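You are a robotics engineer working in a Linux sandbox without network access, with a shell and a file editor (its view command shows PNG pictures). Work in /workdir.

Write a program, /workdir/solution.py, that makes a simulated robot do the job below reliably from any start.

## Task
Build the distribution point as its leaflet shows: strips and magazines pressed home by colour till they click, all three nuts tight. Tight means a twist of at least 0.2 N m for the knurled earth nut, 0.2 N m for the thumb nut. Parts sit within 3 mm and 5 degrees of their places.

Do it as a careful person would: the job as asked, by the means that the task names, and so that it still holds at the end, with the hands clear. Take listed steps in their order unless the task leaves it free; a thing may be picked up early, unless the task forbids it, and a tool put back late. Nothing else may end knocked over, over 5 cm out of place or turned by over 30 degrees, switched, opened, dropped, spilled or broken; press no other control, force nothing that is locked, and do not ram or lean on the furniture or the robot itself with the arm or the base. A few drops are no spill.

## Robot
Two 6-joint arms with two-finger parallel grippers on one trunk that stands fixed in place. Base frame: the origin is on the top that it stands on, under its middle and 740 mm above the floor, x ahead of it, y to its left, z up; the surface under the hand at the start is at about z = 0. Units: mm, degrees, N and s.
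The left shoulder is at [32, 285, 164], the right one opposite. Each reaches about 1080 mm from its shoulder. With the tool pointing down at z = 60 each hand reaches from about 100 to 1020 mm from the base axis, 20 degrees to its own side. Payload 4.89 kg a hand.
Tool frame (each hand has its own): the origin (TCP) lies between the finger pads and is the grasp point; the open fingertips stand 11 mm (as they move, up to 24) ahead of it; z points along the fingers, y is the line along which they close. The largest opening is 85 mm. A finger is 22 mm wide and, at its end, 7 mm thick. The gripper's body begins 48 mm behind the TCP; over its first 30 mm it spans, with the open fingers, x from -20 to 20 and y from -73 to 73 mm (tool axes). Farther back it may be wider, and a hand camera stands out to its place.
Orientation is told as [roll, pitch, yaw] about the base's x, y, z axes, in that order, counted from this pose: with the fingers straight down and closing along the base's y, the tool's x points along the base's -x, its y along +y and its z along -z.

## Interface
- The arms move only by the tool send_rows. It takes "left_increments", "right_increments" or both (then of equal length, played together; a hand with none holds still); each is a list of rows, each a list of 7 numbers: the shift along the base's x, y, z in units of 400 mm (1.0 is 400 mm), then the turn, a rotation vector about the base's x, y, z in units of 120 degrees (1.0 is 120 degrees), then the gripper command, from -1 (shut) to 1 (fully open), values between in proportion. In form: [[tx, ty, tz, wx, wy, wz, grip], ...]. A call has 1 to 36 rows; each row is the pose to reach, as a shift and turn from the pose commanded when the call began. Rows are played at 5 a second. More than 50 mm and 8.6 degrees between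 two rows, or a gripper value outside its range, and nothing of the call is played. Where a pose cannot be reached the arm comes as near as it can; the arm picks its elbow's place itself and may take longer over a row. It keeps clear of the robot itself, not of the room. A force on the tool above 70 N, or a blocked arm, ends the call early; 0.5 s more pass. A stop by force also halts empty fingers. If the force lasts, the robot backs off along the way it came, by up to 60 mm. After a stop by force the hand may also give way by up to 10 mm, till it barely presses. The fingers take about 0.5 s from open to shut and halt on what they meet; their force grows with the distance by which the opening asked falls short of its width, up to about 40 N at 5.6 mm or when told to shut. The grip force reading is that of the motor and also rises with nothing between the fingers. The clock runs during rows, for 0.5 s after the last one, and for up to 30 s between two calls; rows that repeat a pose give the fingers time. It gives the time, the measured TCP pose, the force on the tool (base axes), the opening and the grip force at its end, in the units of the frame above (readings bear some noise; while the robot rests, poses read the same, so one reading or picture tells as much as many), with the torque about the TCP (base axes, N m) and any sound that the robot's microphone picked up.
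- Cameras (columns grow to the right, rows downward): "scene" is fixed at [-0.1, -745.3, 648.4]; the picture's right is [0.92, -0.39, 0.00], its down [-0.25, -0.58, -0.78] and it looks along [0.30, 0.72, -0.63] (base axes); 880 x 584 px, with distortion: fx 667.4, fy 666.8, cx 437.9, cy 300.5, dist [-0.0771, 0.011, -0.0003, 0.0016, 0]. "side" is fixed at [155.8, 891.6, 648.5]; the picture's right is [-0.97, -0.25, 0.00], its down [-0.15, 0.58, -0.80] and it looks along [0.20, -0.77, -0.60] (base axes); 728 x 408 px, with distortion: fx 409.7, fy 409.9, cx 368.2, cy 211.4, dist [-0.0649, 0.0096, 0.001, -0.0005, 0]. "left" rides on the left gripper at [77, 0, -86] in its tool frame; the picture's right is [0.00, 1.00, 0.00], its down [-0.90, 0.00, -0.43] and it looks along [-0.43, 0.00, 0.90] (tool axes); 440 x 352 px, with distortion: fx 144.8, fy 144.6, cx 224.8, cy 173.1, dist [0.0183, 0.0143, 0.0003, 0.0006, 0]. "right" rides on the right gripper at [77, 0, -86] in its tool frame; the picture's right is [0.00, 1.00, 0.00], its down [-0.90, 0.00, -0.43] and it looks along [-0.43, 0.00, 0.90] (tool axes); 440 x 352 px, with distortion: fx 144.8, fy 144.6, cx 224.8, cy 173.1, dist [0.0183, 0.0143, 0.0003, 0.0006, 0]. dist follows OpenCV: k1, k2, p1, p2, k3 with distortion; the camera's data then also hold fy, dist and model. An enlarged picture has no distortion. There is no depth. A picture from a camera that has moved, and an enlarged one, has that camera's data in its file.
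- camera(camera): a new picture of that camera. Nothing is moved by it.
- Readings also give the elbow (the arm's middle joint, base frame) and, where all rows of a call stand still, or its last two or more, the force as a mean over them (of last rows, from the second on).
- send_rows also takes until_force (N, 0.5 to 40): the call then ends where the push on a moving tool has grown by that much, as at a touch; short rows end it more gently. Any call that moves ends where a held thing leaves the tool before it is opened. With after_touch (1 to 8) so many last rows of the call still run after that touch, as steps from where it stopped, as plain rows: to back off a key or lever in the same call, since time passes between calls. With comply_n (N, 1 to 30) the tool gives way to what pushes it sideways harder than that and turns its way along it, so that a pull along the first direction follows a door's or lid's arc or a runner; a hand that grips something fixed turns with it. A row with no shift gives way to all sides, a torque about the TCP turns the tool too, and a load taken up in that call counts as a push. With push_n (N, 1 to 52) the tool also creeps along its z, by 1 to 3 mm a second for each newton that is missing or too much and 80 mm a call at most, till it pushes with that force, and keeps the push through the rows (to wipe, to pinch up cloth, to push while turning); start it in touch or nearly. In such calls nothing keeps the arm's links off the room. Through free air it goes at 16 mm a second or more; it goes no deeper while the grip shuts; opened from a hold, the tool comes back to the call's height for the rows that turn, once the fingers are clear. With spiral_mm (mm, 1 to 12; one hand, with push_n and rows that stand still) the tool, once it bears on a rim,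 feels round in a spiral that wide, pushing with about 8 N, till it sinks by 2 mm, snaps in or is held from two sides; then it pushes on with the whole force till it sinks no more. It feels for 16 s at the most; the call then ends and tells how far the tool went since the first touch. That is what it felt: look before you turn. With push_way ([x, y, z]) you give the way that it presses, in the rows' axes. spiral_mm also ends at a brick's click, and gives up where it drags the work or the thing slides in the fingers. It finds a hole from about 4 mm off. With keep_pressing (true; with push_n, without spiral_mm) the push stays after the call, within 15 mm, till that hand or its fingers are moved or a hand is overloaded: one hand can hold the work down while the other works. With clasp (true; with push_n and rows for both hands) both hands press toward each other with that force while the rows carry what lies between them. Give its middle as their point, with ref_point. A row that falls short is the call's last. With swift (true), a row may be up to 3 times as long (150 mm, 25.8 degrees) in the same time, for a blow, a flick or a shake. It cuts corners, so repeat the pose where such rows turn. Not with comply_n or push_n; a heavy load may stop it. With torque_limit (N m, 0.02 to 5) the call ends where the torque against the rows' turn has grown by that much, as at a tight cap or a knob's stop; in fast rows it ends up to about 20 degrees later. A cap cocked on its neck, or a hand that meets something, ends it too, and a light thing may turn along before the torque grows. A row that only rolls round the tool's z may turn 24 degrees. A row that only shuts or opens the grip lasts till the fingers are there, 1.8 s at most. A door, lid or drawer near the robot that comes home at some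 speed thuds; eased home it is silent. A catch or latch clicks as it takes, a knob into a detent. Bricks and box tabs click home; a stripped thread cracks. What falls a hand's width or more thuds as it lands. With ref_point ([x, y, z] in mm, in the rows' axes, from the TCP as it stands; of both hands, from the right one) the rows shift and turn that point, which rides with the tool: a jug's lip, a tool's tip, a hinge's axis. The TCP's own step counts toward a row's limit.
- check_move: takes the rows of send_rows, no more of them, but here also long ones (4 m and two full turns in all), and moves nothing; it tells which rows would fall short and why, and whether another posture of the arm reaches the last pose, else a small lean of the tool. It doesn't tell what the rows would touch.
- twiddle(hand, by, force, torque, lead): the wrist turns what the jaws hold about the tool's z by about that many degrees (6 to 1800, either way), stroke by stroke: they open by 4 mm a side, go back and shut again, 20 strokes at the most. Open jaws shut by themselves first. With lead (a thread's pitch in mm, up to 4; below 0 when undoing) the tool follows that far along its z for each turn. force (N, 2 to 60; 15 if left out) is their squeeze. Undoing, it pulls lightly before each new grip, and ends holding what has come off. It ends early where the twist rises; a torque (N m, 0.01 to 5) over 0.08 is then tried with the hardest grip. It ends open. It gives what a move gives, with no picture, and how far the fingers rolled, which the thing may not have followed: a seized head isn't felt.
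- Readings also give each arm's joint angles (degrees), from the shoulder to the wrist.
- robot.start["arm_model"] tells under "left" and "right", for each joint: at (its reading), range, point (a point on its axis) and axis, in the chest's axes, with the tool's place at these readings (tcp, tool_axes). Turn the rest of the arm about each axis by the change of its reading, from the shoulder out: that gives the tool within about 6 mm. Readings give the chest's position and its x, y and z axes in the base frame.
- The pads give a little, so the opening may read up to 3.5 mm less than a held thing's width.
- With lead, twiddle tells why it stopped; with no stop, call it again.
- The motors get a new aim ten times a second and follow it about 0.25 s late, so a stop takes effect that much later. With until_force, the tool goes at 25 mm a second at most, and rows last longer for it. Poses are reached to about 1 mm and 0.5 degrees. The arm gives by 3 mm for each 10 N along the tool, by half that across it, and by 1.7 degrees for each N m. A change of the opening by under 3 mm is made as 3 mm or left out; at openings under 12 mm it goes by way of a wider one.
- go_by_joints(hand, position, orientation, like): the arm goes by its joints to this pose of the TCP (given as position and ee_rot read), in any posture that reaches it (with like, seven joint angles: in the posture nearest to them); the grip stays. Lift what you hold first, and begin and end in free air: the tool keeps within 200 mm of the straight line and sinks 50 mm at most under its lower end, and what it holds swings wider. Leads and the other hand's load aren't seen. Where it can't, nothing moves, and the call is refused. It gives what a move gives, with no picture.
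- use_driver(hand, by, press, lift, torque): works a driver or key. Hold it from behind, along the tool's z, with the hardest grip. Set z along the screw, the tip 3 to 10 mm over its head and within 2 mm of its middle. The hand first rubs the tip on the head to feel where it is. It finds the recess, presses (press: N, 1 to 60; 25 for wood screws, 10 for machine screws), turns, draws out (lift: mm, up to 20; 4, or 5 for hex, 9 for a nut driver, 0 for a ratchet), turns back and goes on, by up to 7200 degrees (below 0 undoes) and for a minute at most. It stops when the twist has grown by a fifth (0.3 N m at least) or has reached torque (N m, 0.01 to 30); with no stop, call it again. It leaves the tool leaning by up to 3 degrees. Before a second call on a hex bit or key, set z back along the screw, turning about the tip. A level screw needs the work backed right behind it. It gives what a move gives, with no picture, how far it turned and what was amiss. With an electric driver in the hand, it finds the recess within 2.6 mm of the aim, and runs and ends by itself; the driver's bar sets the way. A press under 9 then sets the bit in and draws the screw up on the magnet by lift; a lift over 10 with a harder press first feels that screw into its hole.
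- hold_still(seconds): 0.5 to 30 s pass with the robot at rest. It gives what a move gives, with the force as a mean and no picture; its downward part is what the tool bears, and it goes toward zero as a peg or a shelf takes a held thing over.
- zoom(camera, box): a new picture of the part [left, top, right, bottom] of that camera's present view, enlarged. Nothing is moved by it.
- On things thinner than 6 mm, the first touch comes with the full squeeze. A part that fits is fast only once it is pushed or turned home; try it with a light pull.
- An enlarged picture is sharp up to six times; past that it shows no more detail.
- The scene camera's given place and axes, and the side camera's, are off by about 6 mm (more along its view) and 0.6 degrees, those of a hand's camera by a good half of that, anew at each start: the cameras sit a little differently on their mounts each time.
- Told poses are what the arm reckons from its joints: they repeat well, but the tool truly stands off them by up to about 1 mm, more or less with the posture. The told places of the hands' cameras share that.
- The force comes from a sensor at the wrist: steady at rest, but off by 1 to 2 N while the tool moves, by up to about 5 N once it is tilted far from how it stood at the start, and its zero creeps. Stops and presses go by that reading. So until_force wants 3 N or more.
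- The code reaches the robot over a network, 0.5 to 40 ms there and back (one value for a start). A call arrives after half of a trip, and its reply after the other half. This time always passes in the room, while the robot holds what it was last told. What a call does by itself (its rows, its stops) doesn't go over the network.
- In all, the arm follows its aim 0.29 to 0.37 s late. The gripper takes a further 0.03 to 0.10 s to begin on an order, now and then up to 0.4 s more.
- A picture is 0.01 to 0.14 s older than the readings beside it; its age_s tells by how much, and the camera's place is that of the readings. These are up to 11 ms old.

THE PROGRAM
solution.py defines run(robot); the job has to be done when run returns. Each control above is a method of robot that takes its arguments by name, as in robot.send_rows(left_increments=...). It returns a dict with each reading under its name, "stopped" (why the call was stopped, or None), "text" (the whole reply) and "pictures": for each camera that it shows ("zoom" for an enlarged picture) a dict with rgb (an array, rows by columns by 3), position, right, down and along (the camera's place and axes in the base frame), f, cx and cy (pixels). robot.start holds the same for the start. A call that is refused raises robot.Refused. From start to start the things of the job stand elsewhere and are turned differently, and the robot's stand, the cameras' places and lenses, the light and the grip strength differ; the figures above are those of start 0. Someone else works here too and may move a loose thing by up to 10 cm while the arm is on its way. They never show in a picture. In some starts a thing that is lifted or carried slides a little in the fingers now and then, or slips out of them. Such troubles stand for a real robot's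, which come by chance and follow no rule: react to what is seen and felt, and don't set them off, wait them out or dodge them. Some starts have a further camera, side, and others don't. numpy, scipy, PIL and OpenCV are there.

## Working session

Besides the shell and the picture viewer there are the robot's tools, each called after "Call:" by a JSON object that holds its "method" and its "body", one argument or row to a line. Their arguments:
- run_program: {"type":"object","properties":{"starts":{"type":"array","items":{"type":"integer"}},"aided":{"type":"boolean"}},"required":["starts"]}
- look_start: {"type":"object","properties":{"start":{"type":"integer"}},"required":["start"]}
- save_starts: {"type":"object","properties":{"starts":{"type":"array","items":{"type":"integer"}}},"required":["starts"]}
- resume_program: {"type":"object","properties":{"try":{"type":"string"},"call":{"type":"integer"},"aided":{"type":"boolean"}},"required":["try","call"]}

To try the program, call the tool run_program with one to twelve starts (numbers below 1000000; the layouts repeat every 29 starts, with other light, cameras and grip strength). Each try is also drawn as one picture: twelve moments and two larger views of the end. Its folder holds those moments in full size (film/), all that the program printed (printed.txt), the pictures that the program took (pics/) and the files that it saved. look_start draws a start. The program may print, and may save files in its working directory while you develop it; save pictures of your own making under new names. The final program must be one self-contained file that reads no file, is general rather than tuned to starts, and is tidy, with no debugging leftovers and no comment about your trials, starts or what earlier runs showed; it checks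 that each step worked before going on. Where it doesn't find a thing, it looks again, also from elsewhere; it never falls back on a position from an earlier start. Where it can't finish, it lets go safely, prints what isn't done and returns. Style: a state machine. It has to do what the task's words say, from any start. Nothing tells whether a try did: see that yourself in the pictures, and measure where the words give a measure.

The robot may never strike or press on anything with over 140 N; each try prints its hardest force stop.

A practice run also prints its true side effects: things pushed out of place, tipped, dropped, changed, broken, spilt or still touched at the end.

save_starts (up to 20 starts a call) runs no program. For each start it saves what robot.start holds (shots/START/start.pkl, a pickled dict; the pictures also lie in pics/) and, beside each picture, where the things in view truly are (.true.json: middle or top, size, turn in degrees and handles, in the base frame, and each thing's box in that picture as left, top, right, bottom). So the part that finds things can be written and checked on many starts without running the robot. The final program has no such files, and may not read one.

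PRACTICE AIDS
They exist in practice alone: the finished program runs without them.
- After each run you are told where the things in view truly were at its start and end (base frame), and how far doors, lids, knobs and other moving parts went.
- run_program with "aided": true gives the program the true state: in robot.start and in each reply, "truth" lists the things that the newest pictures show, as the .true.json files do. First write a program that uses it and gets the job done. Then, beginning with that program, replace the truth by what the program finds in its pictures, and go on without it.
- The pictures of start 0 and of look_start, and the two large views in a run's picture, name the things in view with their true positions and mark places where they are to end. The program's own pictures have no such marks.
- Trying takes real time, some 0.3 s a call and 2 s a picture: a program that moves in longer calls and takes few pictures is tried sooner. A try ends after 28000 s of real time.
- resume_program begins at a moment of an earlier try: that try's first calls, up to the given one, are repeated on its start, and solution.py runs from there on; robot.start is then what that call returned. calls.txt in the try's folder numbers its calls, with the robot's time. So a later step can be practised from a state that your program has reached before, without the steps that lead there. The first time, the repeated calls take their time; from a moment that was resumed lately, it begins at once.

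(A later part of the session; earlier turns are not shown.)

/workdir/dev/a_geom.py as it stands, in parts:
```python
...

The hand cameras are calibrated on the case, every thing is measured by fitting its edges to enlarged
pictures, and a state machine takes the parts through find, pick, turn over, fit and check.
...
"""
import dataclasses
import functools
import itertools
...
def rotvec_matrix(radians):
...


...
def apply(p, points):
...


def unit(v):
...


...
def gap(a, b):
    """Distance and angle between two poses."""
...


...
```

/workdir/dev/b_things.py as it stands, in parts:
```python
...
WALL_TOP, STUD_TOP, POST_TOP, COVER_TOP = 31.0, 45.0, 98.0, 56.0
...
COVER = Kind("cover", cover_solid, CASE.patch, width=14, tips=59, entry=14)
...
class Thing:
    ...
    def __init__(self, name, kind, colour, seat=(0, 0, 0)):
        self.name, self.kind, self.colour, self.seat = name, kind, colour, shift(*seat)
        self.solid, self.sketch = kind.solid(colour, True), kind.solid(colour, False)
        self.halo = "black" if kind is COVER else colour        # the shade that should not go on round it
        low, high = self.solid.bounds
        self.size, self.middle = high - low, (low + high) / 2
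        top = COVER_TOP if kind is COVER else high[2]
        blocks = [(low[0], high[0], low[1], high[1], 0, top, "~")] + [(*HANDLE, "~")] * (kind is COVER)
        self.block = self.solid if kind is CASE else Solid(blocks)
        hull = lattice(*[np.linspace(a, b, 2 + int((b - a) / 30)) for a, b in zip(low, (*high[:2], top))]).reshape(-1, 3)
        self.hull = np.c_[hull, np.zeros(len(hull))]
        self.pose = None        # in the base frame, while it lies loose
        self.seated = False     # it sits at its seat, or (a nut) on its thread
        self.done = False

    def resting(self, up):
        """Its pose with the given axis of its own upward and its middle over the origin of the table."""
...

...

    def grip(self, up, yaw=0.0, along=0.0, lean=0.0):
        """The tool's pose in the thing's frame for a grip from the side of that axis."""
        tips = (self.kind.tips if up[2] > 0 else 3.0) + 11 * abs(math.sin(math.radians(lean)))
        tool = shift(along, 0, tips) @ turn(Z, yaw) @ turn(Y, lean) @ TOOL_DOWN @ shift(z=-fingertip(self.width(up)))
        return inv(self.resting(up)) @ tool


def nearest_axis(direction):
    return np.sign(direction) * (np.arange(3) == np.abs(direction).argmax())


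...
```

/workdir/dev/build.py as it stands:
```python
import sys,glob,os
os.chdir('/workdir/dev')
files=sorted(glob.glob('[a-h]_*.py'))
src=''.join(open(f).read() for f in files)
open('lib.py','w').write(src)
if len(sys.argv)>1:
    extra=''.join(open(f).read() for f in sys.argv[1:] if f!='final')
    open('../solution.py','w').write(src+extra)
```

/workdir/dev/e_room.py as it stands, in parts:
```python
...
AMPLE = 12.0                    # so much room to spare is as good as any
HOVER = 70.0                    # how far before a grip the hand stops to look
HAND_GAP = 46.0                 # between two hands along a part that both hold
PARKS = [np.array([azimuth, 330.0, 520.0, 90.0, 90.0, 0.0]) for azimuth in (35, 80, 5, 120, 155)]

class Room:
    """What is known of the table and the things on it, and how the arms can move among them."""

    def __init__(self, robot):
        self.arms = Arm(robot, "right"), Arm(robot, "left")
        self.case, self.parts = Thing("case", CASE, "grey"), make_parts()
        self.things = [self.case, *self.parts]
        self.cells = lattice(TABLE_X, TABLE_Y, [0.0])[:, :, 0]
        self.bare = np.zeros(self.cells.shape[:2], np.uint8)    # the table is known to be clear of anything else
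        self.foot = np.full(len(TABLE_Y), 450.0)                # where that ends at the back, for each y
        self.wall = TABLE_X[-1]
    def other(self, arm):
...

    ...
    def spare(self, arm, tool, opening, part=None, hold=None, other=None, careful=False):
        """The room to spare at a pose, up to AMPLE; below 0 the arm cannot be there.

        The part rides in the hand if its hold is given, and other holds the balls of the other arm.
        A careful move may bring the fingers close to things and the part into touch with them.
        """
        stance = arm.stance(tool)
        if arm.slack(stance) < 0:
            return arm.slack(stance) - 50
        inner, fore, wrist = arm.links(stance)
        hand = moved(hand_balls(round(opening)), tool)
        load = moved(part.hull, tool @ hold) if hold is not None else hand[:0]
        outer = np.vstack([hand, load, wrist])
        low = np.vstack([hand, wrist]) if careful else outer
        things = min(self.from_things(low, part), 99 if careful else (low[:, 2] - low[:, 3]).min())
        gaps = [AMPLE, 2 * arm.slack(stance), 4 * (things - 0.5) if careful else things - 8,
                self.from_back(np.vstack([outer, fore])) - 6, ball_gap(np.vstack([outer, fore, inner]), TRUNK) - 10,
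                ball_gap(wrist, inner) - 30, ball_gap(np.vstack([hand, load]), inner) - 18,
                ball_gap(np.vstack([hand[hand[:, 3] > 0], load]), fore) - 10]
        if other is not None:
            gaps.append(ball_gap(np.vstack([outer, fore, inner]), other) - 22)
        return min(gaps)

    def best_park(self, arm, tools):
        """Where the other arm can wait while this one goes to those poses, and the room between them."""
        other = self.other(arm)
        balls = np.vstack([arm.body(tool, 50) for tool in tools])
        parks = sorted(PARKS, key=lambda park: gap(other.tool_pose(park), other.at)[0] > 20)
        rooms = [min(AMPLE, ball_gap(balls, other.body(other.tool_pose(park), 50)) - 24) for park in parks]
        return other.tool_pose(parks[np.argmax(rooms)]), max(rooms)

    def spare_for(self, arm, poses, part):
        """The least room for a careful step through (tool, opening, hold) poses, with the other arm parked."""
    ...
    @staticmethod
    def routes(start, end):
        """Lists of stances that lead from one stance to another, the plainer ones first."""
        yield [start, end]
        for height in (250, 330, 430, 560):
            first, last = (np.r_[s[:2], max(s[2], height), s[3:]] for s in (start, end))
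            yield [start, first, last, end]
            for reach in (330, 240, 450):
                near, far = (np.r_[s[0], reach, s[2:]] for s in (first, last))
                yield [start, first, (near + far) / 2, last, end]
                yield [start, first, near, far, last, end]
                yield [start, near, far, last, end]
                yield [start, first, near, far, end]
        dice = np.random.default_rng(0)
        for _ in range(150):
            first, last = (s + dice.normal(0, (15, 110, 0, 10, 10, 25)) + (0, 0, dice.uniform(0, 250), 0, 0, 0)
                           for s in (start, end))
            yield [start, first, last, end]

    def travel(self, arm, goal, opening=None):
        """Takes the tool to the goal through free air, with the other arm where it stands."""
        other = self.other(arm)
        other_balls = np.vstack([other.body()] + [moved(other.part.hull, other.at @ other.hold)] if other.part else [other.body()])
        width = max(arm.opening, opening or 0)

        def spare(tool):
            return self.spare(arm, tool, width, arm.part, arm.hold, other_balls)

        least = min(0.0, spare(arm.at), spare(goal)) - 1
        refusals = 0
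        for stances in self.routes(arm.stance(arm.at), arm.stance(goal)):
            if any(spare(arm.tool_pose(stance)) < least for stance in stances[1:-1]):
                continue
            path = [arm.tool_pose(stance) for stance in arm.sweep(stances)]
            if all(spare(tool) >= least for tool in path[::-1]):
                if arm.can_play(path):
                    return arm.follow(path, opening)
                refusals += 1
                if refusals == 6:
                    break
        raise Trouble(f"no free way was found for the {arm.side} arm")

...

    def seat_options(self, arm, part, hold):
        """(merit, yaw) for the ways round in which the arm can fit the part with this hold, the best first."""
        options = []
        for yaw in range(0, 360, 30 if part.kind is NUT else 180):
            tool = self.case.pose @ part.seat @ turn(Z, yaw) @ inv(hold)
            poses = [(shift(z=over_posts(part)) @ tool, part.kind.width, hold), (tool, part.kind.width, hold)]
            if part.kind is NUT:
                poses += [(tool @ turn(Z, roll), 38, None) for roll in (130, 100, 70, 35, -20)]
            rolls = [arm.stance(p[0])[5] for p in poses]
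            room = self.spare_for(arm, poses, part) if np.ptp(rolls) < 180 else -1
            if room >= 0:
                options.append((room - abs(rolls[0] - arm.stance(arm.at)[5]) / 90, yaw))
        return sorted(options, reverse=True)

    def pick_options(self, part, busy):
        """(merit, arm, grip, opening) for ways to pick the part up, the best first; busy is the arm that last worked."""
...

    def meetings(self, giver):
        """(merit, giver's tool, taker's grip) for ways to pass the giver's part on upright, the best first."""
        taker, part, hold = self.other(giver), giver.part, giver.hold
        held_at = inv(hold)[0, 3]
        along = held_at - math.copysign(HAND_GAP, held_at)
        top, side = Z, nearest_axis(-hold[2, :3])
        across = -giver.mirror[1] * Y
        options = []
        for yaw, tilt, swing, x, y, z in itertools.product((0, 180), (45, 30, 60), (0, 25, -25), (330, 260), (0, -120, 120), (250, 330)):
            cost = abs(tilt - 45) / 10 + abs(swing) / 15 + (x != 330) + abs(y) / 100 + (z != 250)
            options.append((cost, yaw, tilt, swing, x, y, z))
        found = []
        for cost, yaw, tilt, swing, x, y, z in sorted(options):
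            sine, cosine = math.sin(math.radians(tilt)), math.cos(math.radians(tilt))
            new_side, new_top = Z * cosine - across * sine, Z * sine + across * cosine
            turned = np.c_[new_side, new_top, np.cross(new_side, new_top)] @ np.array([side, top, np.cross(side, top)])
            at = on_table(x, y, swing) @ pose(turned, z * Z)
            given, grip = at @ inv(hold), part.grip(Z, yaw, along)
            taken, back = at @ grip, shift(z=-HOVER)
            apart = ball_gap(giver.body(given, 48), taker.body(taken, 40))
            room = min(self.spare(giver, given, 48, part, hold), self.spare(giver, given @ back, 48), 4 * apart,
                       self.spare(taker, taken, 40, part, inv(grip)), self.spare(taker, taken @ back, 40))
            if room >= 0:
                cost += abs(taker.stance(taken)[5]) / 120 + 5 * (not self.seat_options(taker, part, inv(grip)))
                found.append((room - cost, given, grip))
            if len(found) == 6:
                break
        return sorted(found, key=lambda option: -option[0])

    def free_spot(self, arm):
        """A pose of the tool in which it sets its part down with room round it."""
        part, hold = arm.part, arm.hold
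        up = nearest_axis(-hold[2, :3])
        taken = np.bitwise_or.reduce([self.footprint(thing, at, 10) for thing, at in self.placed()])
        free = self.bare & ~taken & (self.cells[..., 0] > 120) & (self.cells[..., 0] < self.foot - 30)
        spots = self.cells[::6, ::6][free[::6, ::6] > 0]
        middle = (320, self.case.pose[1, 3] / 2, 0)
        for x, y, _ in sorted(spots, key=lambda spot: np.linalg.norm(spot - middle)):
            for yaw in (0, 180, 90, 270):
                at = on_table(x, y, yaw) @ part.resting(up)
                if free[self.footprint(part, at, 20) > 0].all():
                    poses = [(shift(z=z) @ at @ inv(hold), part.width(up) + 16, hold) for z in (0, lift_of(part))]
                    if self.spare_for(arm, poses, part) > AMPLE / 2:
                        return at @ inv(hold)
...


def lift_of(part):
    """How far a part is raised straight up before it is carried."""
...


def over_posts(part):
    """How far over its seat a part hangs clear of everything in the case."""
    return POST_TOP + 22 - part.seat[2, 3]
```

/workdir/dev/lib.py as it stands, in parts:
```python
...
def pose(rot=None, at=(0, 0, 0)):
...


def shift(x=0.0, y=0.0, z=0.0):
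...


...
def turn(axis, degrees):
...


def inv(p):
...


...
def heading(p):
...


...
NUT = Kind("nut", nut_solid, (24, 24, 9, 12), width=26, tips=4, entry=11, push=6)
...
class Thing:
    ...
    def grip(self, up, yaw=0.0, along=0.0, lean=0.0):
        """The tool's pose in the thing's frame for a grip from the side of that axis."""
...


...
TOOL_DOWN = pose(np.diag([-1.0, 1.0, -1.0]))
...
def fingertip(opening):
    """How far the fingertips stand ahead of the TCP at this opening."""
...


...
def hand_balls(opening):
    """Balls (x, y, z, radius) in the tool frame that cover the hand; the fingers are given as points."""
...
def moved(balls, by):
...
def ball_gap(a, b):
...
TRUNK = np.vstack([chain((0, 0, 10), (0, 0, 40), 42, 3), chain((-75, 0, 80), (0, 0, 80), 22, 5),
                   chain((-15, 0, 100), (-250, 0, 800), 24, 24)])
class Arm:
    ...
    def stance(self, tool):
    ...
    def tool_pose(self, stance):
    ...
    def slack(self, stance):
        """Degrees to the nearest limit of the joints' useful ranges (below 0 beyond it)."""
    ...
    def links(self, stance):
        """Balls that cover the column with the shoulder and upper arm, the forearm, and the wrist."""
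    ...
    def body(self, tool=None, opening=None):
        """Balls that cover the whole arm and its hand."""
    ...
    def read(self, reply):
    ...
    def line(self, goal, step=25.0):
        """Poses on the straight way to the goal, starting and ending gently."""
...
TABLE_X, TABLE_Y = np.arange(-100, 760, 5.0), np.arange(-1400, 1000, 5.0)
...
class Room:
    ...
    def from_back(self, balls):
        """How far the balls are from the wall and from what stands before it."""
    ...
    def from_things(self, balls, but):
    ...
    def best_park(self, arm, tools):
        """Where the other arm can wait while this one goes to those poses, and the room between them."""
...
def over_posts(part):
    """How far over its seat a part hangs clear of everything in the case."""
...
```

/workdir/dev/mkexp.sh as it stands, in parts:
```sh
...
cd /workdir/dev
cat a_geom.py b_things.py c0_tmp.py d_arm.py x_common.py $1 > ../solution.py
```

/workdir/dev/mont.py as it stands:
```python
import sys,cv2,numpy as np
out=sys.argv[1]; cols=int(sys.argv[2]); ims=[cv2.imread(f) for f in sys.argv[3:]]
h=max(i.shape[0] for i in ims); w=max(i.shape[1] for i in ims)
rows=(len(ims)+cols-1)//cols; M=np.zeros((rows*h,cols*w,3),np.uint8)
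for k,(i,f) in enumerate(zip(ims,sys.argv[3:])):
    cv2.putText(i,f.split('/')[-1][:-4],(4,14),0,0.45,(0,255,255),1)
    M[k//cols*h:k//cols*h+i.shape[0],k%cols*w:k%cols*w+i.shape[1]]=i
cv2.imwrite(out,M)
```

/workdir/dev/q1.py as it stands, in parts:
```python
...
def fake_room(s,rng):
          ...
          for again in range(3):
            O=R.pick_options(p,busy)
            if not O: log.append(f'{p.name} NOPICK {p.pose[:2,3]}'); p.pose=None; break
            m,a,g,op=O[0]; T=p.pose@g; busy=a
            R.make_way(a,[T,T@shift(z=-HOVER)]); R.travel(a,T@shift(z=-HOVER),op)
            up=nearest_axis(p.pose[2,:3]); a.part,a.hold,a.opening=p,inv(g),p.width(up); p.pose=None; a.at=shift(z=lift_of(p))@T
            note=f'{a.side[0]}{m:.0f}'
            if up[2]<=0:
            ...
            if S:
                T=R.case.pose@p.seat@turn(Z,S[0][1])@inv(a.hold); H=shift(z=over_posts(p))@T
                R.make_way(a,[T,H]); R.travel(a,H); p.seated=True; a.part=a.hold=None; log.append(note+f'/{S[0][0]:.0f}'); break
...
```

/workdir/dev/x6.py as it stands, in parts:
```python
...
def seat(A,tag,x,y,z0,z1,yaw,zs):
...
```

```bash
cd /workdir/dev; cat > q4.py <<'E'
from q1 import *
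def why(R,arm,tool,opening,part=None,hold=None):
    st=arm.stance(tool); inner,fore,wrist=arm.links(st); hand=moved(hand_balls(round(opening)),tool)
    load=moved(part.hull,tool@hold) if hold is not None else hand[:0]; outer=np.vstack([hand,load,wrist])
    d=dict(slack=arm.slack(st),things=R.from_things(np.vstack([hand,wrist]),part),back=R.from_back(np.vstack([outer,fore]))-6,trunk=ball_gap(np.vstack([outer,fore,inner]),TRUNK)-10,
      wi=ball_gap(wrist,inner)-30,hi=ball_gap(np.vstack([hand,load]),inner)-18,hf=ball_gap(np.vstack([hand[hand[:,3]>0],load]),fore)-10,park=R.best_park(arm,[tool])[1])
    return {k:round(float(v)) for k,v in d.items() if v<3}
if __name__=='__main__':
  for s,name,gone in [(15,'first grommet',2),(15,'second grommet',2),(19,'earth bar',0)]:
    R=fake_room(s,np.random.default_rng(s))
    for p in R.parts[:gone]: p.pose=None
    p=[p for p in R.parts if p.name==name][0]; print(s,name,p.pose[:2,3],heading(p.pose),'foot',R.foot[np.searchsorted(TABLE_Y,p.pose[1,3])])
    for a in R.arms:
        for yaw in (0,180):
            print(' ',a.side,yaw,[(lean,why(R,a,p.pose@p.grip(Z,yaw,0,lean),24,p)) for lean in (0,30,-30,45,-45)])
E
python3 q4.py; grep -A1 -E "^==  (16|19|20|26) " ../layouts.txt
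```

```text
15 first grommet [ 176. -356.] 132.0 foot 750.0
  right 0 [(0, {'slack': -60, 'trunk': -107, 'wi': -100, 'hi': -102}), (30, {'slack': -15, 'wi': -90, 'hi': -21}), (-30, {'slack': -9, 'wi': -11, 'hi': -40}), (45, {'slack': -12, 'wi': -75, 'hi': -16}), (-45, {'slack': -10, 'hi': -5})]
  right 180 [(0, {'slack': -60, 'trunk': -107, 'wi': -100, 'hi': -102}), (30, {'slack': -2, 'wi': -11, 'hi': -77}), (-30, {'slack': -15, 'wi': -90, 'hi': -21}), (45, {'slack': 3, 'hi': -42}), (-45, {'slack': -12, 'wi': -75, 'hi': -16})]
  left 0 [(0, {'park': -27}), (30, {'park': -28}), (-30, {'slack': -1, 'park': -3}), (45, {'park': -25}), (-45, {'slack': -16})]
  left 180 [(0, {'park': -27}), (30, {'slack': -1, 'park': -3}), (-30, {'park': -28}), (45, {'slack': -16}), (-45, {'park': -25})]
15 second grommet [ 506. -138.] -81.0 foot 530.0
  right 0 [(0, {'back': -7}), (30, {'back': -16}), (-30, {'back': -4}), (45, {'back': -19}), (-45, {'back': -6})]
  right 180 [(0, {'back': -7}), (30, {'back': -4}), (-30, {'back': -16}), (45, {'back': -6}), (-45, {'back': -19})]
  left 0 [(0, {'back': -7}), (30, {'back': -16}), (-30, {'back': -4}), (45, {'back': -19}), (-45, {'back': -6})]
  left 180 [(0, {'back': -7}), (30, {'back': -4}), (-30, {'back': -16}), (45, {'back': -6}), (-45, {'back': -19})]
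19 earth bar [ 582. -487.] -16.0 foot 755.0
  right 0 [(0, {'back': -19}), (30, {'back': -19}), (-30, {'back': -17}), (45, {'back': -69}), (-45, {'things': -10, 'back': -17})]
  right 180 [(0, {'slack': -5, 'back': -19}), (30, {'slack': -4, 'back': -17}), (-30, {'slack': -7, 'back': -19}), (45, {'slack': -4, 'back': -17}), (-45, {'slack': -8, 'back': -69})]
  left 0 [(0, {'slack': -16, 'back': -26}), (30, {'slack': -16, 'back': -51}), (-30, {'slack': -16, 'back': -17}), (45, {'slack': -16, 'back': -110}), (-45, {'slack': -16, 'things': -10, 'back': -17})]
  left 180 [(0, {'slack': -16, 'back': -26}), (30, {'slack': -16, 'back': -17}), (-30, {'slack': -16, 'back': -51}), (45, {'slack': -16, 'back': -17}), (-45, {'slack': -16, 'back': -110})]
==  16 ['scene', 'side', 'left', 'right'] [386, -40, 340] [208, -914, 366] 144.8 (352, 440, 3) [578.  85. 926.] 576.8 (584, 880, 3)
    magazine (215,-820 y-18)(265,-932 y-113 T90)(273,-746 y-13); grommet (372,-777 y-179)(489,-568 y-153); cover (230,-152 y-122); case (306,-429 y-88); bar (559,-758 y-42); nut (472,-517 y58); tray (385,85 y-93); strip (183,-596 y-89)(298,-632 y94 T90)(401,-641 y-133 T90); nut (482,-371 y47)(486,-297 y-128)
--
==  19 ['scene', 'side', 'left', 'right'] [386, -42, 361] [208, -919, 343] 144.8 (352, 440, 3) [  328. -1115.   892.] 699.0 (584, 880, 3)
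    magazine (176,-621 y-178 T90)(332,-558 y27)(347,-672 y16 T90); grommet (474,-496 y-133)(476,-408 y-160); cover (295,69 y-71); case (287,-236 y-82); bar (582,-487 y-16); nut (467,-334 y65); strip (211,-469 y65 T90)(293,-438 y-94)(419,-468 y-88); nut (430,-256 y104)(443,-198 y104)
==  20 ['scene', 'side', 'left', 'right'] [384, -58, 294] [388, -500, 292] 144.8 (352, 440, 3) [  -83. -1046.   805.] 745.3 (584, 880, 3)
    magazine (179,-641 y-5)(314,-698 y1)(429,-742 y-94 T90); grommet (324,-760 y78)(494,-353 y-13); cover (245,-1 y-177); case (278,-313 y-74); leaflet (631,-351 y-90); bar (505,-771 y93); nut (498,-393 y-5); tray (385,185 y-93); strip (181,-540 y-159 T90)(315,-555 y-76)(410,-532 y-80); nut (434,-379 y74)(479,-197 y173)
--
==  26 ['scene', 'side', 'left', 'right'] [540, 151, 368] [620, -434, 320] 144.8 (352, 440, 3) [292. 855. 819.] 652.3 (584, 880, 3)
    magazine (247,-378 y-16 T90)(293,-292 y-7)(305,-240 y1); grommet (442,-289 y102)(456,-140 y-48); cover (349,362 y-35); case (199,89 y-6); leaflet (618,56 y-89); bar (593,-214 y-169); nut (396,56 y99); strip (183,-134 y152 T90)(335,-143 y-85)(402,-82 y-85); nut (476,101 y85)(484,155 y101)
```

```bash
cd /workdir; python3 dev/mont.py pics/m.png 2 shots/15/pics/*scene.png shots/19/pics/*scene.png shots/16/pics/*scene.png shots/20/pics/*scene.png; ls shots/15/pics
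```

```text
000_left.json
000_left.png
000_left.true.json
000_right.json
000_right.png
000_right.true.json
000_scene.json
000_scene.png
000_scene.true.json
000_side.json
000_side.png
000_side.true.json
```

View /workdir/pics/m.png

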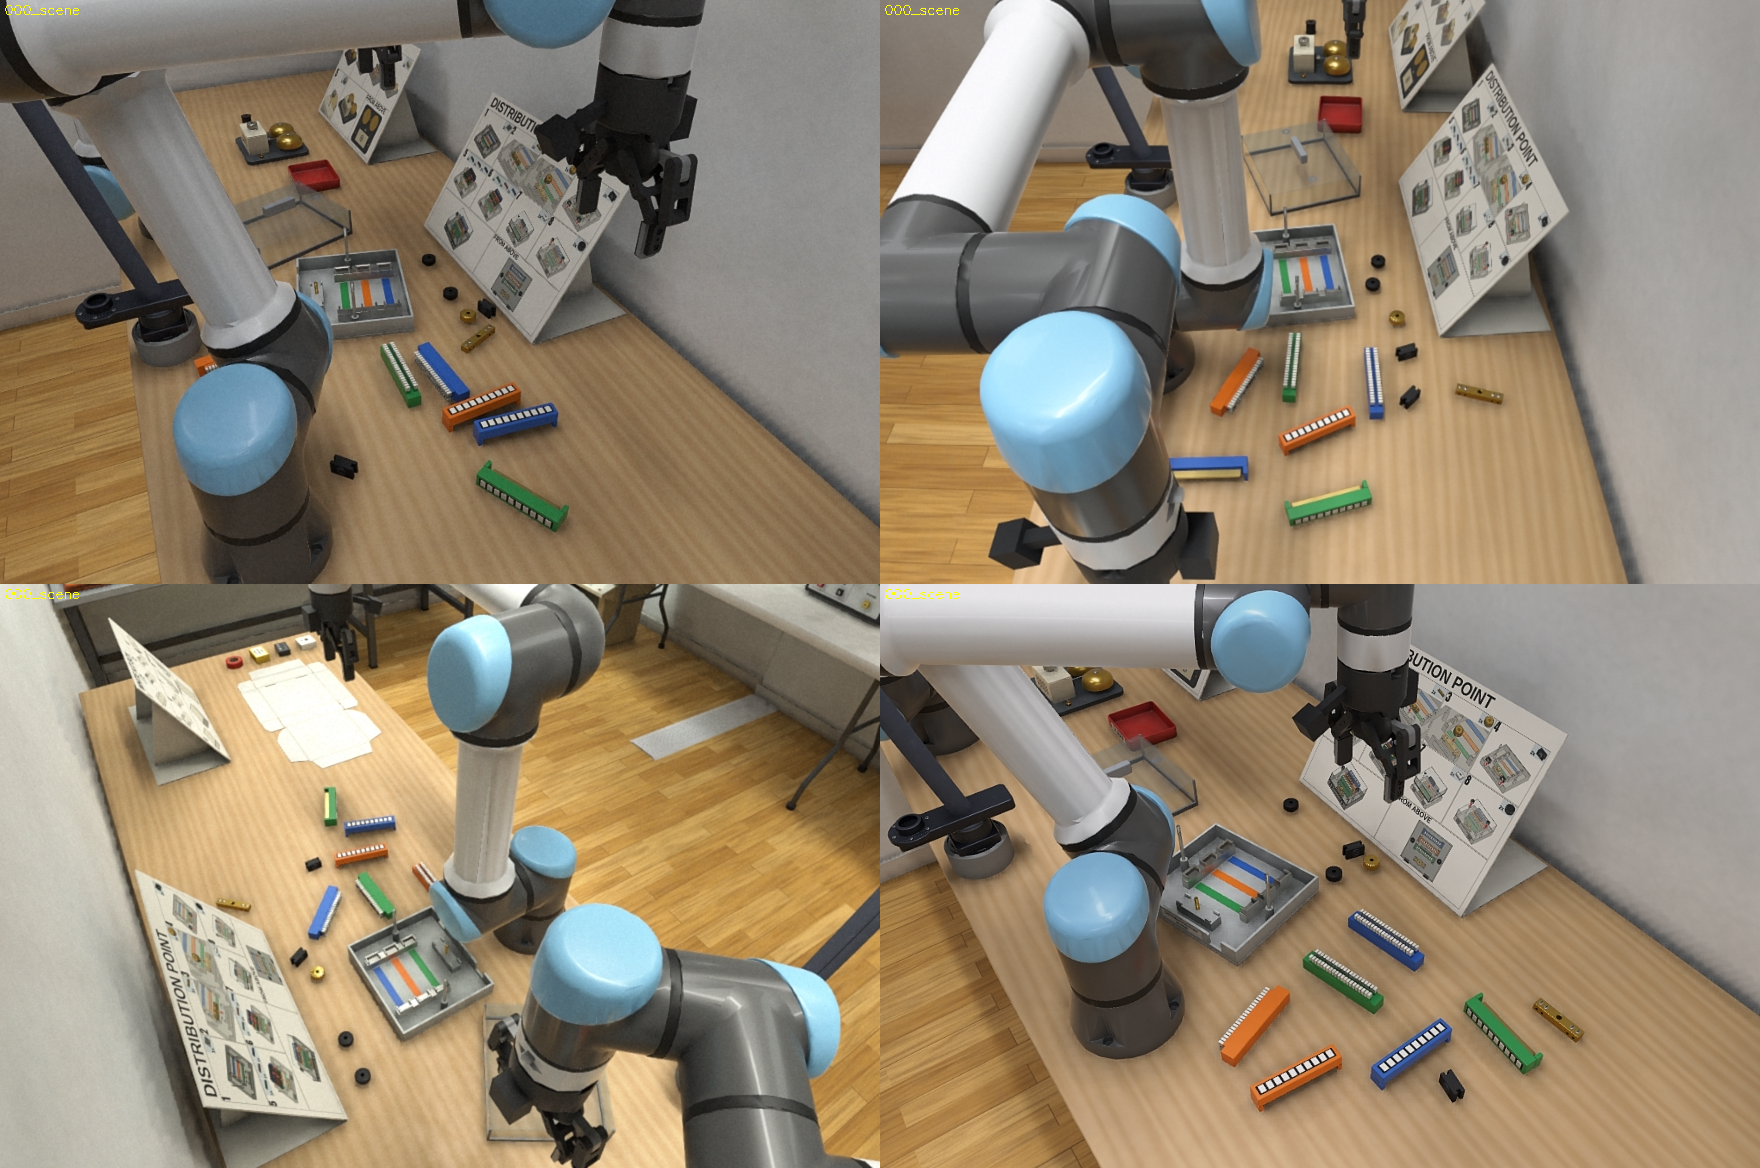

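```bash
cd /workdir/dev; cat > q5.py <<'E'
from q4 import *
for s,name in [(16,'earth nut'),(16,'cover'),(20,'first grommet'),(20,'second grommet')]:
    R=fake_room(s,np.random.default_rng(s))
    p=[p for p in R.parts if p.name==name][0]; print(s,name,(R.case.pose@p.seat)[:2,3])
    for a in R.arms:
        if p.kind is NUT:
            if a.side=='left':
                for yaw in range(0,360,30): print(' ',a.side,yaw,round(a.stance(R.case.pose@p.seat@turn(Z,yaw)@p.grip(Z))[5]),why(R,a,R.case.pose@p.seat@turn(Z,yaw)@p.grip(Z),38,p))
        else:
          for yaw in (0,180):
            for up in (0,over_posts(p)):
              print(' ',a.side,yaw,up,[(lean,why(R,a,shift(z=up)@R.case.pose@p.seat@p.grip(Z,yaw,0,lean),15,p,inv(p.grip(Z,yaw,0,lean)))) for lean in (0,30,-30,45,-45)])
E
python3 q5.py
```

```text
16 earth nut [ 246.04 -431.09]
  left 0 -19 {}
  left 30 11 {}
  left 60 41 {'park': 0}
  left 90 71 {'park': -13}
  left 120 101 {}
  left 150 131 {}
  left 180 161 {}
  left 210 -169 {'slack': 0}
  left 240 -139 {}
  left 270 -109 {}
  left 300 -79 {}
  left 330 -49 {}
16 cover [ 306. -429.]
  right 0 0 [(0, {}), (30, {'hi': 2}), (-30, {}), (45, {'hi': -1}), (-45, {})]
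  right 0 88.0 [(0, {'hi': -9}), (30, {'hi': -49}), (-30, {}), (45, {'hi': -58}), (-45, {})]
  right 180 0 [(0, {}), (30, {}), (-30, {'hi': 2}), (45, {}), (-45, {'hi': -1})]
  right 180 88.0 [(0, {'hi': -9}), (30, {}), (-30, {'hi': -49}), (45, {}), (-45, {'hi': -58})]
  left 0 0 [(0, {}), (30, {'slack': -16, 'park': 2}), (-30, {}), (45, {'slack': -16}), (-45, {})]
  left 0 88.0 [(0, {'slack': -16, 'park': 0}), (30, {'slack': -16, 'park': -6}), (-30, {}), (45, {'slack': -16, 'park': -4}), (-45, {})]
  left 180 0 [(0, {}), (30, {}), (-30, {'slack': -16, 'park': 2}), (45, {}), (-45, {'slack': -16})]
  left 180 88.0 [(0, {'slack': -16, 'park': 0}), (30, {}), (-30, {'slack': -16, 'park': -6}), (45, {}), (-45, {'slack': -16, 'park': -4})]
20 first grommet [ 207.48 -400.84]
  right 0 0 [(0, {'slack': -5, 'trunk': -76, 'wi': -56, 'hi': -77}), (30, {'slack': 0, 'wi': -2, 'hi': -76}), (-30, {'slack': -11, 'wi': -68, 'hi': -5}), (45, {'hi': -40}), (-45, {'slack': -8, 'things': -1, 'wi': -48})]
  right 0 108.0 [(0, {'trunk': -70, 'hi': -33}), (30, {'hi': -48}), (-30, {}), (45, {'hi': -49}), (-45, {})]
  right 180 0 [(0, {'slack': -5, 'trunk': -76, 'wi': -56, 'hi': -77}), (30, {'slack': -11, 'wi': -68, 'hi': -5}), (-30, {'slack': -7, 'wi': -2, 'hi': -38}), (45, {'slack': -8, 'wi': -48}), (-45, {'slack': -9, 'hi': -6})]
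  right 180 108.0 [(0, {'trunk': -70, 'hi': -33}), (30, {}), (-30, {'slack': -7, 'hi': -48}), (45, {}), (-45, {'slack': -9, 'hi': -49})]
  left 0 0 [(0, {'park': -14}), (30, {'slack': -16}), (-30, {'park': -11}), (45, {'slack': -16}), (-45, {'things': -1, 'park': -6})]
  left 0 108.0 [(0, {'park': -6}), (30, {'slack': -16}), (-30, {'park': -8}), (45, {'slack': -16}), (-45, {'park': -6})]
  left 180 0 [(0, {'slack': -8, 'park': -14}), (30, {'slack': -7, 'park': -11}), (-30, {'slack': -16}), (45, {'slack': -8, 'park': -6}), (-45, {'slack': -16})]
  left 180 108.0 [(0, {'slack': -8, 'park': -6}), (30, {'slack': -7, 'park': -8}), (-30, {'slack': -16}), (45, {'slack': -8, 'park': -6}), (-45, {'slack': -16})]
20 second grommet [ 171.65 -275.88]
  right 0 0 [(0, {'slack': -6, 'wi': -31, 'hi': -9}), (30, {'slack': -3, 'trunk': -69, 'wi': -97, 'hi': -101}), (-30, {}), (45, {'slack': -6, 'wi': -85, 'hi': -81}), (-45, {})]
  right 0 108.0 [(0, {'hi': -3}), (30, {'trunk': -60, 'wi': 0, 'hi': -70}), (-30, {}), (45, {'trunk': -2, 'wi': -21, 'hi': -68}), (-45, {})]
  right 180 0 [(0, {'slack': -6, 'wi': -31, 'hi': -9}), (30, {}), (-30, {'slack': -3, 'trunk': -69, 'wi': -97, 'hi': -101}), (45, {}), (-45, {'slack': -6, 'things': -1, 'wi': -85, 'hi': -83})]
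  right 180 108.0 [(0, {'hi': -3}), (30, {}), (-30, {'trunk': -60, 'wi': 0, 'hi': -70}), (45, {}), (-45, {'slack': -5, 'trunk': -2, 'wi': -21, 'hi': -68})]
  left 0 0 [(0, {}), (30, {'park': 0}), (-30, {}), (45, {'slack': -16, 'park': -8}), (-45, {})]
  left 0 108.0 [(0, {}), (30, {'park': -16}), (-30, {}), (45, {'slack': -16, 'park': -28}), (-45, {})]
  left 180 0 [(0, {'slack': -7}), (30, {'slack': -7}), (-30, {'slack': -8, 'park': 0}), (45, {'slack': -7}), (-45, {'slack': -16, 'things': -1, 'park': -8})]
  left 180 108.0 [(0, {'slack': -7}), (30, {'slack': -7}), (-30, {'slack': -8, 'park': -16}), (45, {'slack': -7}), (-45, {'slack': -16, 'park': -28})]
```

```bash
cd /workdir/dev; python3 - <<'E'
s=open('b_things.py').read()
old=s[s.index("    def grip(self, up, yaw"):s.index("def nearest_axis")]
new='''    def grip(self, up, yaw=0.0, along=0.0, lean=0.0, tilt=0.0):
        """The tool's pose in the thing's frame for a grip from the side of that axis.

        The tool leans about the line along which its fingers close, and tilts across that line.
        """
        tips = (self.kind.tips if up[2] > 0 else 3.0) + np.abs(np.sin(np.radians([lean, tilt]))) @ (11, 19)
        turned = turn(Z, yaw) @ turn(Y, lean) @ turn(X, tilt) @ TOOL_DOWN
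        return inv(self.resting(up)) @ shift(along, 0, tips) @ turned @ shift(z=-fingertip(self.width(up)))

    def squared(self, hold):
        """Its pose in the tool frame once the pads have lined it up between them."""
        across = unit(hold[1, :3] * (1, 1, 0)) if self.kind is NUT else nearest_axis(hold[1, :3])
        turned = rotvec_matrix(np.cross(hold[:3, :3] @ across, Y)) @ hold[:3, :3]
        return pose(turned, apply(hold, self.middle) * (1, 0, 1) - turned @ self.middle)


'''
s=s.replace(old,new)
s=s.replace("""        self.pose = None        # in the base frame, while it lies loose
""","""        self.pose = None        # in the base frame, while it lies loose
        self.score = 0.0        # how well it matched the picture there
        self.last_place = None  # where to look first when it is lost
""")
open('b_things.py','w').write(s)

s=open('e_room.py').read()
old=s[s.index("    def seat_options"):s.index("    def meetings")]
new='''    def hover_over(self, arm, tool, part, hold):
        """A pose near the tool's in which the part hangs higher than the case, wherever that stands, and its room."""
        outward = unit((tool[:3, 3] - arm.column * arm.mirror) * (1, 1, 0))
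        hovers = [pose(at=outward * aside + Z * (POST_TOP + 22 - part.seat[2, 3])) @ tool
                  for aside in ((0,) if part.kind is COVER else (0, -45, 45))]
        rooms = [self.spare_for(arm, [(hover, part.kind.width, hold)], part) for hover in hovers[:1]]
        rooms += [self.spare_for(arm, [(hover, part.kind.width, hold)], part) for hover in hovers[1:] if rooms[0] < 4]
        return hovers[np.argmax(rooms)], max(rooms)

    def seat_options(self, arm, part, hold):
        """(merit, yaw) for the ways round in which the arm can fit the part with this hold, the best first."""
        options = []
        for yaw in range(0, 360, 30 if part.kind is NUT else 180):
            tool = self.case.pose @ part.seat @ turn(Z, yaw) @ inv(hold)
            poses = [(tool, part.kind.width, hold), (shift(z=part.kind.entry + GAUGE) @ tool, part.kind.width, hold)]
            if part.kind is NUT:
                poses += [(tool @ turn(Z, roll), 38, None) for roll in (130, 100, 70, 35, -20)]
            rolls = [arm.stance(p[0])[5] for p in poses]
            room = self.spare_for(arm, poses, part) if np.ptp(rolls) < 180 else -1
            if room >= 0:
                room = min(room, self.hover_over(arm, tool, part, hold)[1])
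            if room >= 0:
                options.append((room - abs(rolls[0] - arm.stance(arm.at)[5]) / 90, yaw))
        return sorted(options, reverse=True)

    def best_pick(self, part, busy, setbacks):
        """The best way to pick the part up, or None; busy is the arm that last worked, setbacks are counted by way."""
        up = nearest_axis(part.pose[2, :3])
        upright = up[2] > 0
        yaws, alongs, leans = (0, 180), (0,), (0, 15, -15, 30, -30, 45, -45)
        if part.kind is NUT:
            yaws, leans = range(0, 360, 30), (0,)
        elif part.kind.snaps:
            alongs = (0, 12, -12) if upright else (38, -38)
        elif part.kind is COVER:
            leans = leans[:5]
        tilts = (0,) if part.kind is COVER else (0, 12, -12, 22, -22)
        ways = [Way(*way) for way in itertools.product(self.arms, yaws, alongs, leans, tilts, (16, 9))]
        costs = [abs(way.lean) / 3 + abs(way.tilt) / 1.5 + upright * abs(way.along) / 3 + (way.extra < 16) * 3
                 + (way.arm is not busy) + 8 * setbacks[way[:4]] + 2 * setbacks[way.arm] for way in ways]
        best, best_merit, seats = None, -math.inf, {}
        for index in np.argsort(costs, kind="stable"):
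            way, cost = ways[index], costs[index]
            if best_merit > AMPLE - cost - 2:
                break
            arm, grip, width = way.arm, part.grip(up, *way[1:5]), part.width(up)
            tool, hold, back = part.pose @ grip, part.squared(inv(grip)), shift(z=-HOVER / 2)
            poses = [(tool, width + way.extra, None), (tool @ back, width + way.extra, None),
                     (shift(z=lift_of(part)) @ tool, width, hold), (tool @ back @ back, width + way.extra, None)]
            room = self.spare_for(arm, poses, part)
            if room >= 0 and upright:
                if way[:4] not in seats:
                    seats[way[:4]] = self.seat_options(arm, part, hold)
                cost += 3 - min(3, seats[way[:4]][0][0]) if seats[way[:4]] else 40
            cost += abs(arm.stance(tool)[5] - arm.stance(arm.at)[5]) / 120 + arm.stance(tool)[1] / 300
            if room >= 0 and room - cost > best_merit:
                best, best_merit = way, room - cost
        return best

'''
s=s.replace(old,new)
s=s.replace('''

class Room:''','''

class Way(typing.NamedTuple):
    """A way to grip a part: by which arm, turned how, where along it, and how much wider than it the fingers open."""
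    arm: Arm
    yaw: float
    along: float
    lean: float
    tilt: float
    extra: float


class Room:''')
s=s.replace("HAND_GAP = 46.0 ","GAUGE = 14.0                    # how far over the case's first touch a part is lined up\nHAND_GAP = 46.0 ")
s=s[:s.index("\n\ndef over_posts")]
s=s.replace("middle = (320, self.case.pose[1, 3] / 2, 0)\n        for x, y, _ in sorted(spots, key=lambda spot: np.linalg.norm(spot - middle)):","for x, y, _ in sorted(spots, key=lambda spot: np.linalg.norm(spot - (330, 0, 0))):")
s=s.replace('''        yield [start, end]
        for height in (250, 330, 430, 560):
            first, last = (np.r_[s[:2], max(s[2], height), s[3:]] for s in (start, end))
            yield [start, first, last, end]
''','''        if short:
            yield [start, end]
        for height in (250, 330, 430, 560, 0):
            first, last = (np.r_[s[:2], max(s[2], height), s[3:]] for s in (start, end))
            yield [start, first, last, end]
''').replace("def routes(start, end):","def routes(start, end, short):").replace("self.routes(arm.stance(arm.at), arm.stance(goal))","self.routes(arm.stance(arm.at), arm.stance(goal), gap(arm.at, goal)[0] < 110)")
s=s.replace("ball_gap(np.vstack([hand, load]), inner) - 18","ball_gap(np.vstack([hand, load]), inner) - 15").replace("other) - 22)","other) - 12)").replace("other.body(other.tool_pose(park), 50)) - 24)","other.body(other.tool_pose(park), 50)) - 14)")
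s=s.replace("balls = np.vstack([arm.body(tool, 50) for tool in tools])","balls = np.vstack([arm.body(tool, 40) for tool in tools])")
open('e_room.py','w').write(s)

s=open('a_geom.py').read()
s=s.replace("calibrated on the case","calibrated on the fingers").replace("import dataclasses\n","import collections\nimport dataclasses\n")
open('a_geom.py','w').write(s)

s=open('q1.py').read()
s=s.replace("""            O=R.pick_options(p,busy)
            if not O:""","""            w=R.best_pick(p,busy,collections.Counter())
            if not w:""").replace("m,a,g,op=O[0]; T=p.pose@g; busy=a","a=w.arm; up=nearest_axis(p.pose[2,:3]); g=p.grip(up,*w[1:5]); op=p.width(up)+w.extra; T=p.pose@g; busy=a")
s=s.replace("a.part,a.hold,a.opening=p,inv(g),p.width(up)","a.part,a.hold,a.opening=p,p.squared(inv(g)),p.width(up)").replace("note=f'{a.side[0]}{m:.0f}'","note=a.side[0]+(f'L{w.lean}' if w.lean else '')+(f'T{w.tilt}' if w.tilt else '')+('n' if w.extra<16 else '')")
s=s.replace("H=shift(z=over_posts(p))@T","H=R.hover_over(a,T,p,a.hold)[0]")
open('q1.py','w').write(s)
E
python3 build.py; (python3 q1.py 0 $(seq 0 14) > /tmp/qa.txt &  python3 q1.py 0 $(seq 15 28) > /tmp/qb.txt; wait); cat /tmp/qa.txt /tmp/qb.txt
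python3 - <<'E'
import sys; sys.path.insert(0,'/workdir/dev')
from dv import *
p=load('015_start1','s-100'); print({k:v for k,v in p.items() if k not in('rgb','reading')},p['rgb'].shape)
p=load('015_start1','left_f'); print({k:v for k,v in p.items() if k not in('rgb','reading')},p['rgb'].shape)
st=load('015_start1','start'); print({k:v for k,v in st['pictures']['left'].items() if k!='rgb'});print({k:v for k,v in st['pictures']['right'].items() if k!='rgb'})
E
df -h /workdir | tail -1; cat x7.py
```

```text
0 cpu 11 s 136 r/10 r/12 r/11 r/12 r>12/11 l/12 l/12 l>12/1 l/2 r/1 r/11 r/12 r/12
1 cpu 10 s 122 r/11 r/12 r/11 r/12 l>12/11 r/12 r/12 r>12/1 l/2 r/2 r/11 r/12 r/12
2 cpu 7 s 129 r/11 r/12 r/12 r/12 r/12 r>12/11 l/12 r/2 l>12/1 l/1 l/11 l/12 l/12
3 cpu 9 s 163 l/11 l/12 l/11 l/12 l/12 l>12/11 r>12/11 l>11/1 r>11/1 l/1 l/12 l/12 l/12
4 cpu 9 s 151 l/11 l/12 l/11 r/12 r>12/11 l>12/11 r/12 r>12/1 r/2 l/1 l/11 l/12 l/12
5 cpu 8 s 138 r/10 r/10 r/11 r/12 r>12/11 l/12 l/12 l>11/1 l/2 r/1 r/12 r/12 r/12
6 cpu 7 s 111 rT12/11 r/12 r/12 r/12 r/12 r/12 l/12 l/1 rL15>12/1 l/1 l/11 l/11 l/12
7 cpu 12 s 188 l/11 l/12 l/11 l/12 l>12/11 r>11/11 l>11/11 l>12/1 l/2 l/2 r/11 r/11 r/12
8 cpu 9 s 138 r/11 r/12 r/11 r/12 r/11 r>12/11 l/11 l/2 l>12/2 r>12/1 r/12 r/12 r/12
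9 cpu 7 s 129 r/11 r/12 r/11 r/11 r/12 r>12/11 l/12 r/2 l>12/1 l/1 l/12 l/12 l/12
10 cpu 9 s 121 r/10 r/11 r/12 r/12 r/11 r/11 r/12 l>12/1 r/1 r/1 l/12 l/12 l/12
11 cpu 8 s 186 r/11 r/12 l/11 r/11 l/12 r>12/11 l>12/11 rL15>12/1 l>11/1 rL-30/2 r/11 r/12 r/12
12 cpu 10 s 145 l/11 l/12 l/11 r/11 r>12/11 ln/12 l/12 l/1 r>12/1 l>12/1 r/12 r/12 r/12
13 cpu 8 s 164 r/11 r/12 r/11 r/11 r>12/11 l/12 l>12/11 r>12/1 l/1 l>12/1 l/12 l/12 l/12
14 cpu 8 s 169 r/10 r/11 l/12 r/12 l>11/12 r/12 l/11 r>11/2 rL15/1 l/2 l/11 l/11 l/12
15 cpu 12 s 155 r/11 r/12 lL15T-12/11 lT12n/12 l>11/11 r>12/11 l/12 r/2 r/2 r>12/1 l/11 l/12 l/12
16 cpu 9 s 192 rL-30/-1 r DOWN l/12 rL45/4 rL45/5 r>12/11 rL15/11 r>12/11 r/1 r/1 r>12/1 lL15/12 r/11 r/12
17 cpu 7 s 147 r/11 r/12 r/12 r/11 r/11 r>11/12 l>11/12 r/1 r>12/2 l>12/2 r/12 r/12 r/12
18 cpu 8 s 150 l/11 l/12 l/12 l/11 l/12 r>12/11 l/12 l/1 rL15/2 rL30>12/1 l/11 r/12 r/12
19 cpu 10 s 160 rL15T22/11 r/4 rL-30/3 r/5 r/10 l/12 l>11/11 r/2 r>11/1 rL15>12/1 l/12 l/12 l/12
20 cpu 19 s 200 rL45/0 lT12/12 r DOWN r DOWN r DOWN l/12 rL15/1 rL-30>12/12 r/12 rL-15/2 r/2 r>12/2 l/11 l/12 r/12
21 cpu 9 s 146 l/10 l/11 l/11 l/11 l/12 l>12/11 r>12/11 r/1 r/1 l>11/1 r/12 r/12 r/12
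22 cpu 9 s 123 l/10 l/12 r/11 r/12 r>12/11 l/12 l/12 ln/1 l/1 rL15>12/1 l/11 l/12 l/12
23 cpu 9 s 145 r/11 r/12 r/11 l/11 l/12 l/12 r/12 r>11/1 l>11/1 l/1 l/11 l/12 l/12
24 cpu 7 s 133 r/11 r/12 r/12 r/12 r/12 r/12 r>12/11 l/1 l>12/1 r/2 l/11 l/12 l/12
25 cpu 8 s 127 r/11 r/12 rL30/12 r/11 r>12/11 l/12 l>12/11 r/2 l/1 l/1 r/11 r/12 r/12
26 cpu 9 s 128 rL-15T12/11 r/12 r/12 r/11 r>11/12 l/11 l/11 l>12/2 r/1 l/2 l/11 l/12 l/12
27 cpu 7 s 153 l/11 l/12 l/12 r/11 r/12 r/12 r>12/11 l/1 l>11/1 l/1 l/12 l/11 l/12
28 cpu 7 s 153 r/11 r/12 r/12 r/11 r/11 r/11 l>12/12 r/1 lL-15>12/2 l>11/2 r/11 r/12 r/12
/dev/vda        252G  2.3G   79G   3% /
def keep(A,name,box):
    p=A.robot.zoom(camera=A.side,box=list(box))['pictures']['zoom']
    p['reading']={k:v for k,v in A.reply.items() if k not in('pictures','arm_model')}
    cv2.imwrite(name+'.png',p['rgb'][:,:,::-1]); pickle.dump(p,open(name+'.pkl','wb'))
def run(robot):
    t=time.time()
    pickle.dump(robot.start,open('start.pkl','wb'))
    robot=Logged(robot)
    L,R=Arm(robot,'left'),Arm(robot,'right')
    for A in (L,R):
        p=A.at.copy(); p[2,3]=414; A.slide(p,step=45)
    L.slide(down(347,600,414,0),step=45)
    def fingers(A):
        keep(A,A.side+'_f',(135,150,315,294)); keep(A,A.side+'_fl',(125,185,199,244)); keep(A,A.side+'_fr',(251,185,325,244))
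    for y in (-900,-650,-400,-150):
        R.slide(down(347,y,414,0),step=45); keep(R,'s%d'%y,(103,0,347,195))
    fingers(R)
    R.slide(down(347,-600,414,0),step=45)
    for y in (350,100):
        L.slide(down(347,y,414,0),step=45); keep(L,'s%d'%y,(103,0,347,195))
    fingers(L)
    print('real',t,time.time()-t)Traceback (most recent call last):
  File "<stdin>", line 3, in <module>
  File "/workdir/dev/dv.py", line 5, in load
    def load(run,name): return pickle.load(open(f'/workdir/runs/{run}/{name}.pkl','rb'))
                                           ~~~~^^^^^^^^^^^^^^^^^^^^^^^^^^^^^^^^^^^^^^^^
FileNotFoundError: [Errno 2] No such file or directory: '/workdir/runs/015_start1/s-100.pkl'
```

```bash
cd /workdir/dev; python3 - <<'E'
import sys; sys.path.insert(0,'/workdir/dev')
from dv import *
st=load('015_start1','start')
for side in('left','right'): print({k:v for k,v in st['pictures'][side].items() if k!='rgb'})
for n,box,side in(('s-150',(103,0,347,195),'right'),('left_f',(135,150,315,294),'left'),('left_fl',(125,185,199,244),'left')):
    p=load('015_start1',n); L=st['pictures'][side]; k=p['f']/L['f']; print(n,p['rgb'].shape,k,440/(box[2]-box[0]),p['cx'],(L['cx']-box[0])*k,p['cy'],(L['cy']-box[1])*k,[x for x in p if x!='rgb'])
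E
grep -m2 -A1 " zoom " ../runs/015_start1/log.txt; ls ../runs/015_start1 ../runs/015_start1/pics | head -60; grep -m3 -A1 twiddle ../runs/01[2-4]*/log.txt | cut -c1-900 | head -20
```

```text
{'position': array([505.6, 174.7, 378.3]), 'right': array([0., 1., 0.]), 'down': array([ 0.9 , -0.  ,  0.43]), 'along': array([ 0.43, -0.  , -0.9 ]), 'f': 144.8, 'cx': 224.8, 'cy': 173.1, 'fy': 144.6, 'dist': array([0.02, 0.01, 0.  , 0.  , 0.  ]), 'model': 'radial', 'age_s': 0.042}
{'position': array([ 576.6, -282.5,  378.5]), 'right': array([0., 1., 0.]), 'down': array([ 0.9 , -0.  ,  0.43]), 'along': array([ 0.43, -0.  , -0.9 ]), 'f': 144.8, 'cx': 224.8, 'cy': 173.1, 'fy': 144.6, 'dist': array([0.02, 0.01, 0.  , 0.  , 0.  ]), 'model': 'radial', 'age_s': 0.044}
s-150 (351, 440, 3) 1.8390883977900552 1.8032786885245902 219.9 224.00096685082875 307.3 318.34620165745855 ['position', 'right', 'down', 'along', 'f', 'cx', 'cy', 'age_s', 'reading']
left_f (351, 440, 3) 2.467541436464088 2.4444444444444446 219.7 221.58522099447515 57.2 57.00020718232042 ['position', 'right', 'down', 'along', 'f', 'cx', 'cy', 'age_s', 'reading']
left_fl (351, 440, 3) 5.966160220994475 5.945945945945946 591.2 595.4227900552486 -70.2 -70.99730662983428 ['position', 'right', 'down', 'along', 'f', 'cx', 'cy', 'age_s', 'reading']
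#5 zoom {'camera': 'right', 'box': [103, 0, 347, 195]} real 1.1
    1.84 times; it has an f, cx and cy of its own
--
#7 zoom {'camera': 'right', 'box': [103, 0, 347, 195]} real 1.4
    1.84 times; it has an f, cx and cy of its own
../runs/015_start1:
calls.txt
film
film.png
left_f.pkl
left_f.png
left_fl.pkl
left_fl.png
left_fr.pkl
left_fr.png
log.txt
pics
printed.txt
right_f.pkl
right_f.png
right_fl.pkl
right_fl.png
right_fr.pkl
right_fr.png
s-150.pkl
s-150.png
s-400.pkl
s-400.png
s-650.pkl
s-650.png
s-900.pkl
s-900.png
s100.pkl
s100.png
s350.pkl
s350.png
solution.py
start.pkl

../runs/015_start1/pics:
000_left.json
000_left.png
000_right.json
000_right.png
000_scene.json
000_scene.png
000_side.json
000_side.png
006_zoom.json
006_zoom.png
009_zoom.json
009_zoom.png
011_zoom.json
011_zoom.png
013_zoom.json
013_zoom.png
014_zoom.json
014_zoom.png
015_zoom.json
015_zoom.png
016_zoom.json
016_zoom.png
020_zoom.json
020_zoom.png
022_zoom.json
../runs/014_start0/log.txt:#62 twiddle {'hand': 'left', 'by': 1800, 'force': 15, 'torque': 0.3, 'lead': 1.0} real 23.0
../runs/014_start0/log.txt-    time_s: 459.7; position: [275.4, 198.8, 122.5]; ee_rot: [-0.1, 0.0, 10.0]; force: [1.1, -0.6, 0.4]; mean force: [1.21, -0.29, 0.26]; moment: [0.1, 0.16, 0.02]; width: 0.0; finger_force: 32.8; joint angles: [19.9, -22.7, 0.0, 142.0, 119.3, 89.9, 29.9]; fingers rolled: 170.0; strokes: 2; stopped: the grip shut on nothing
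```

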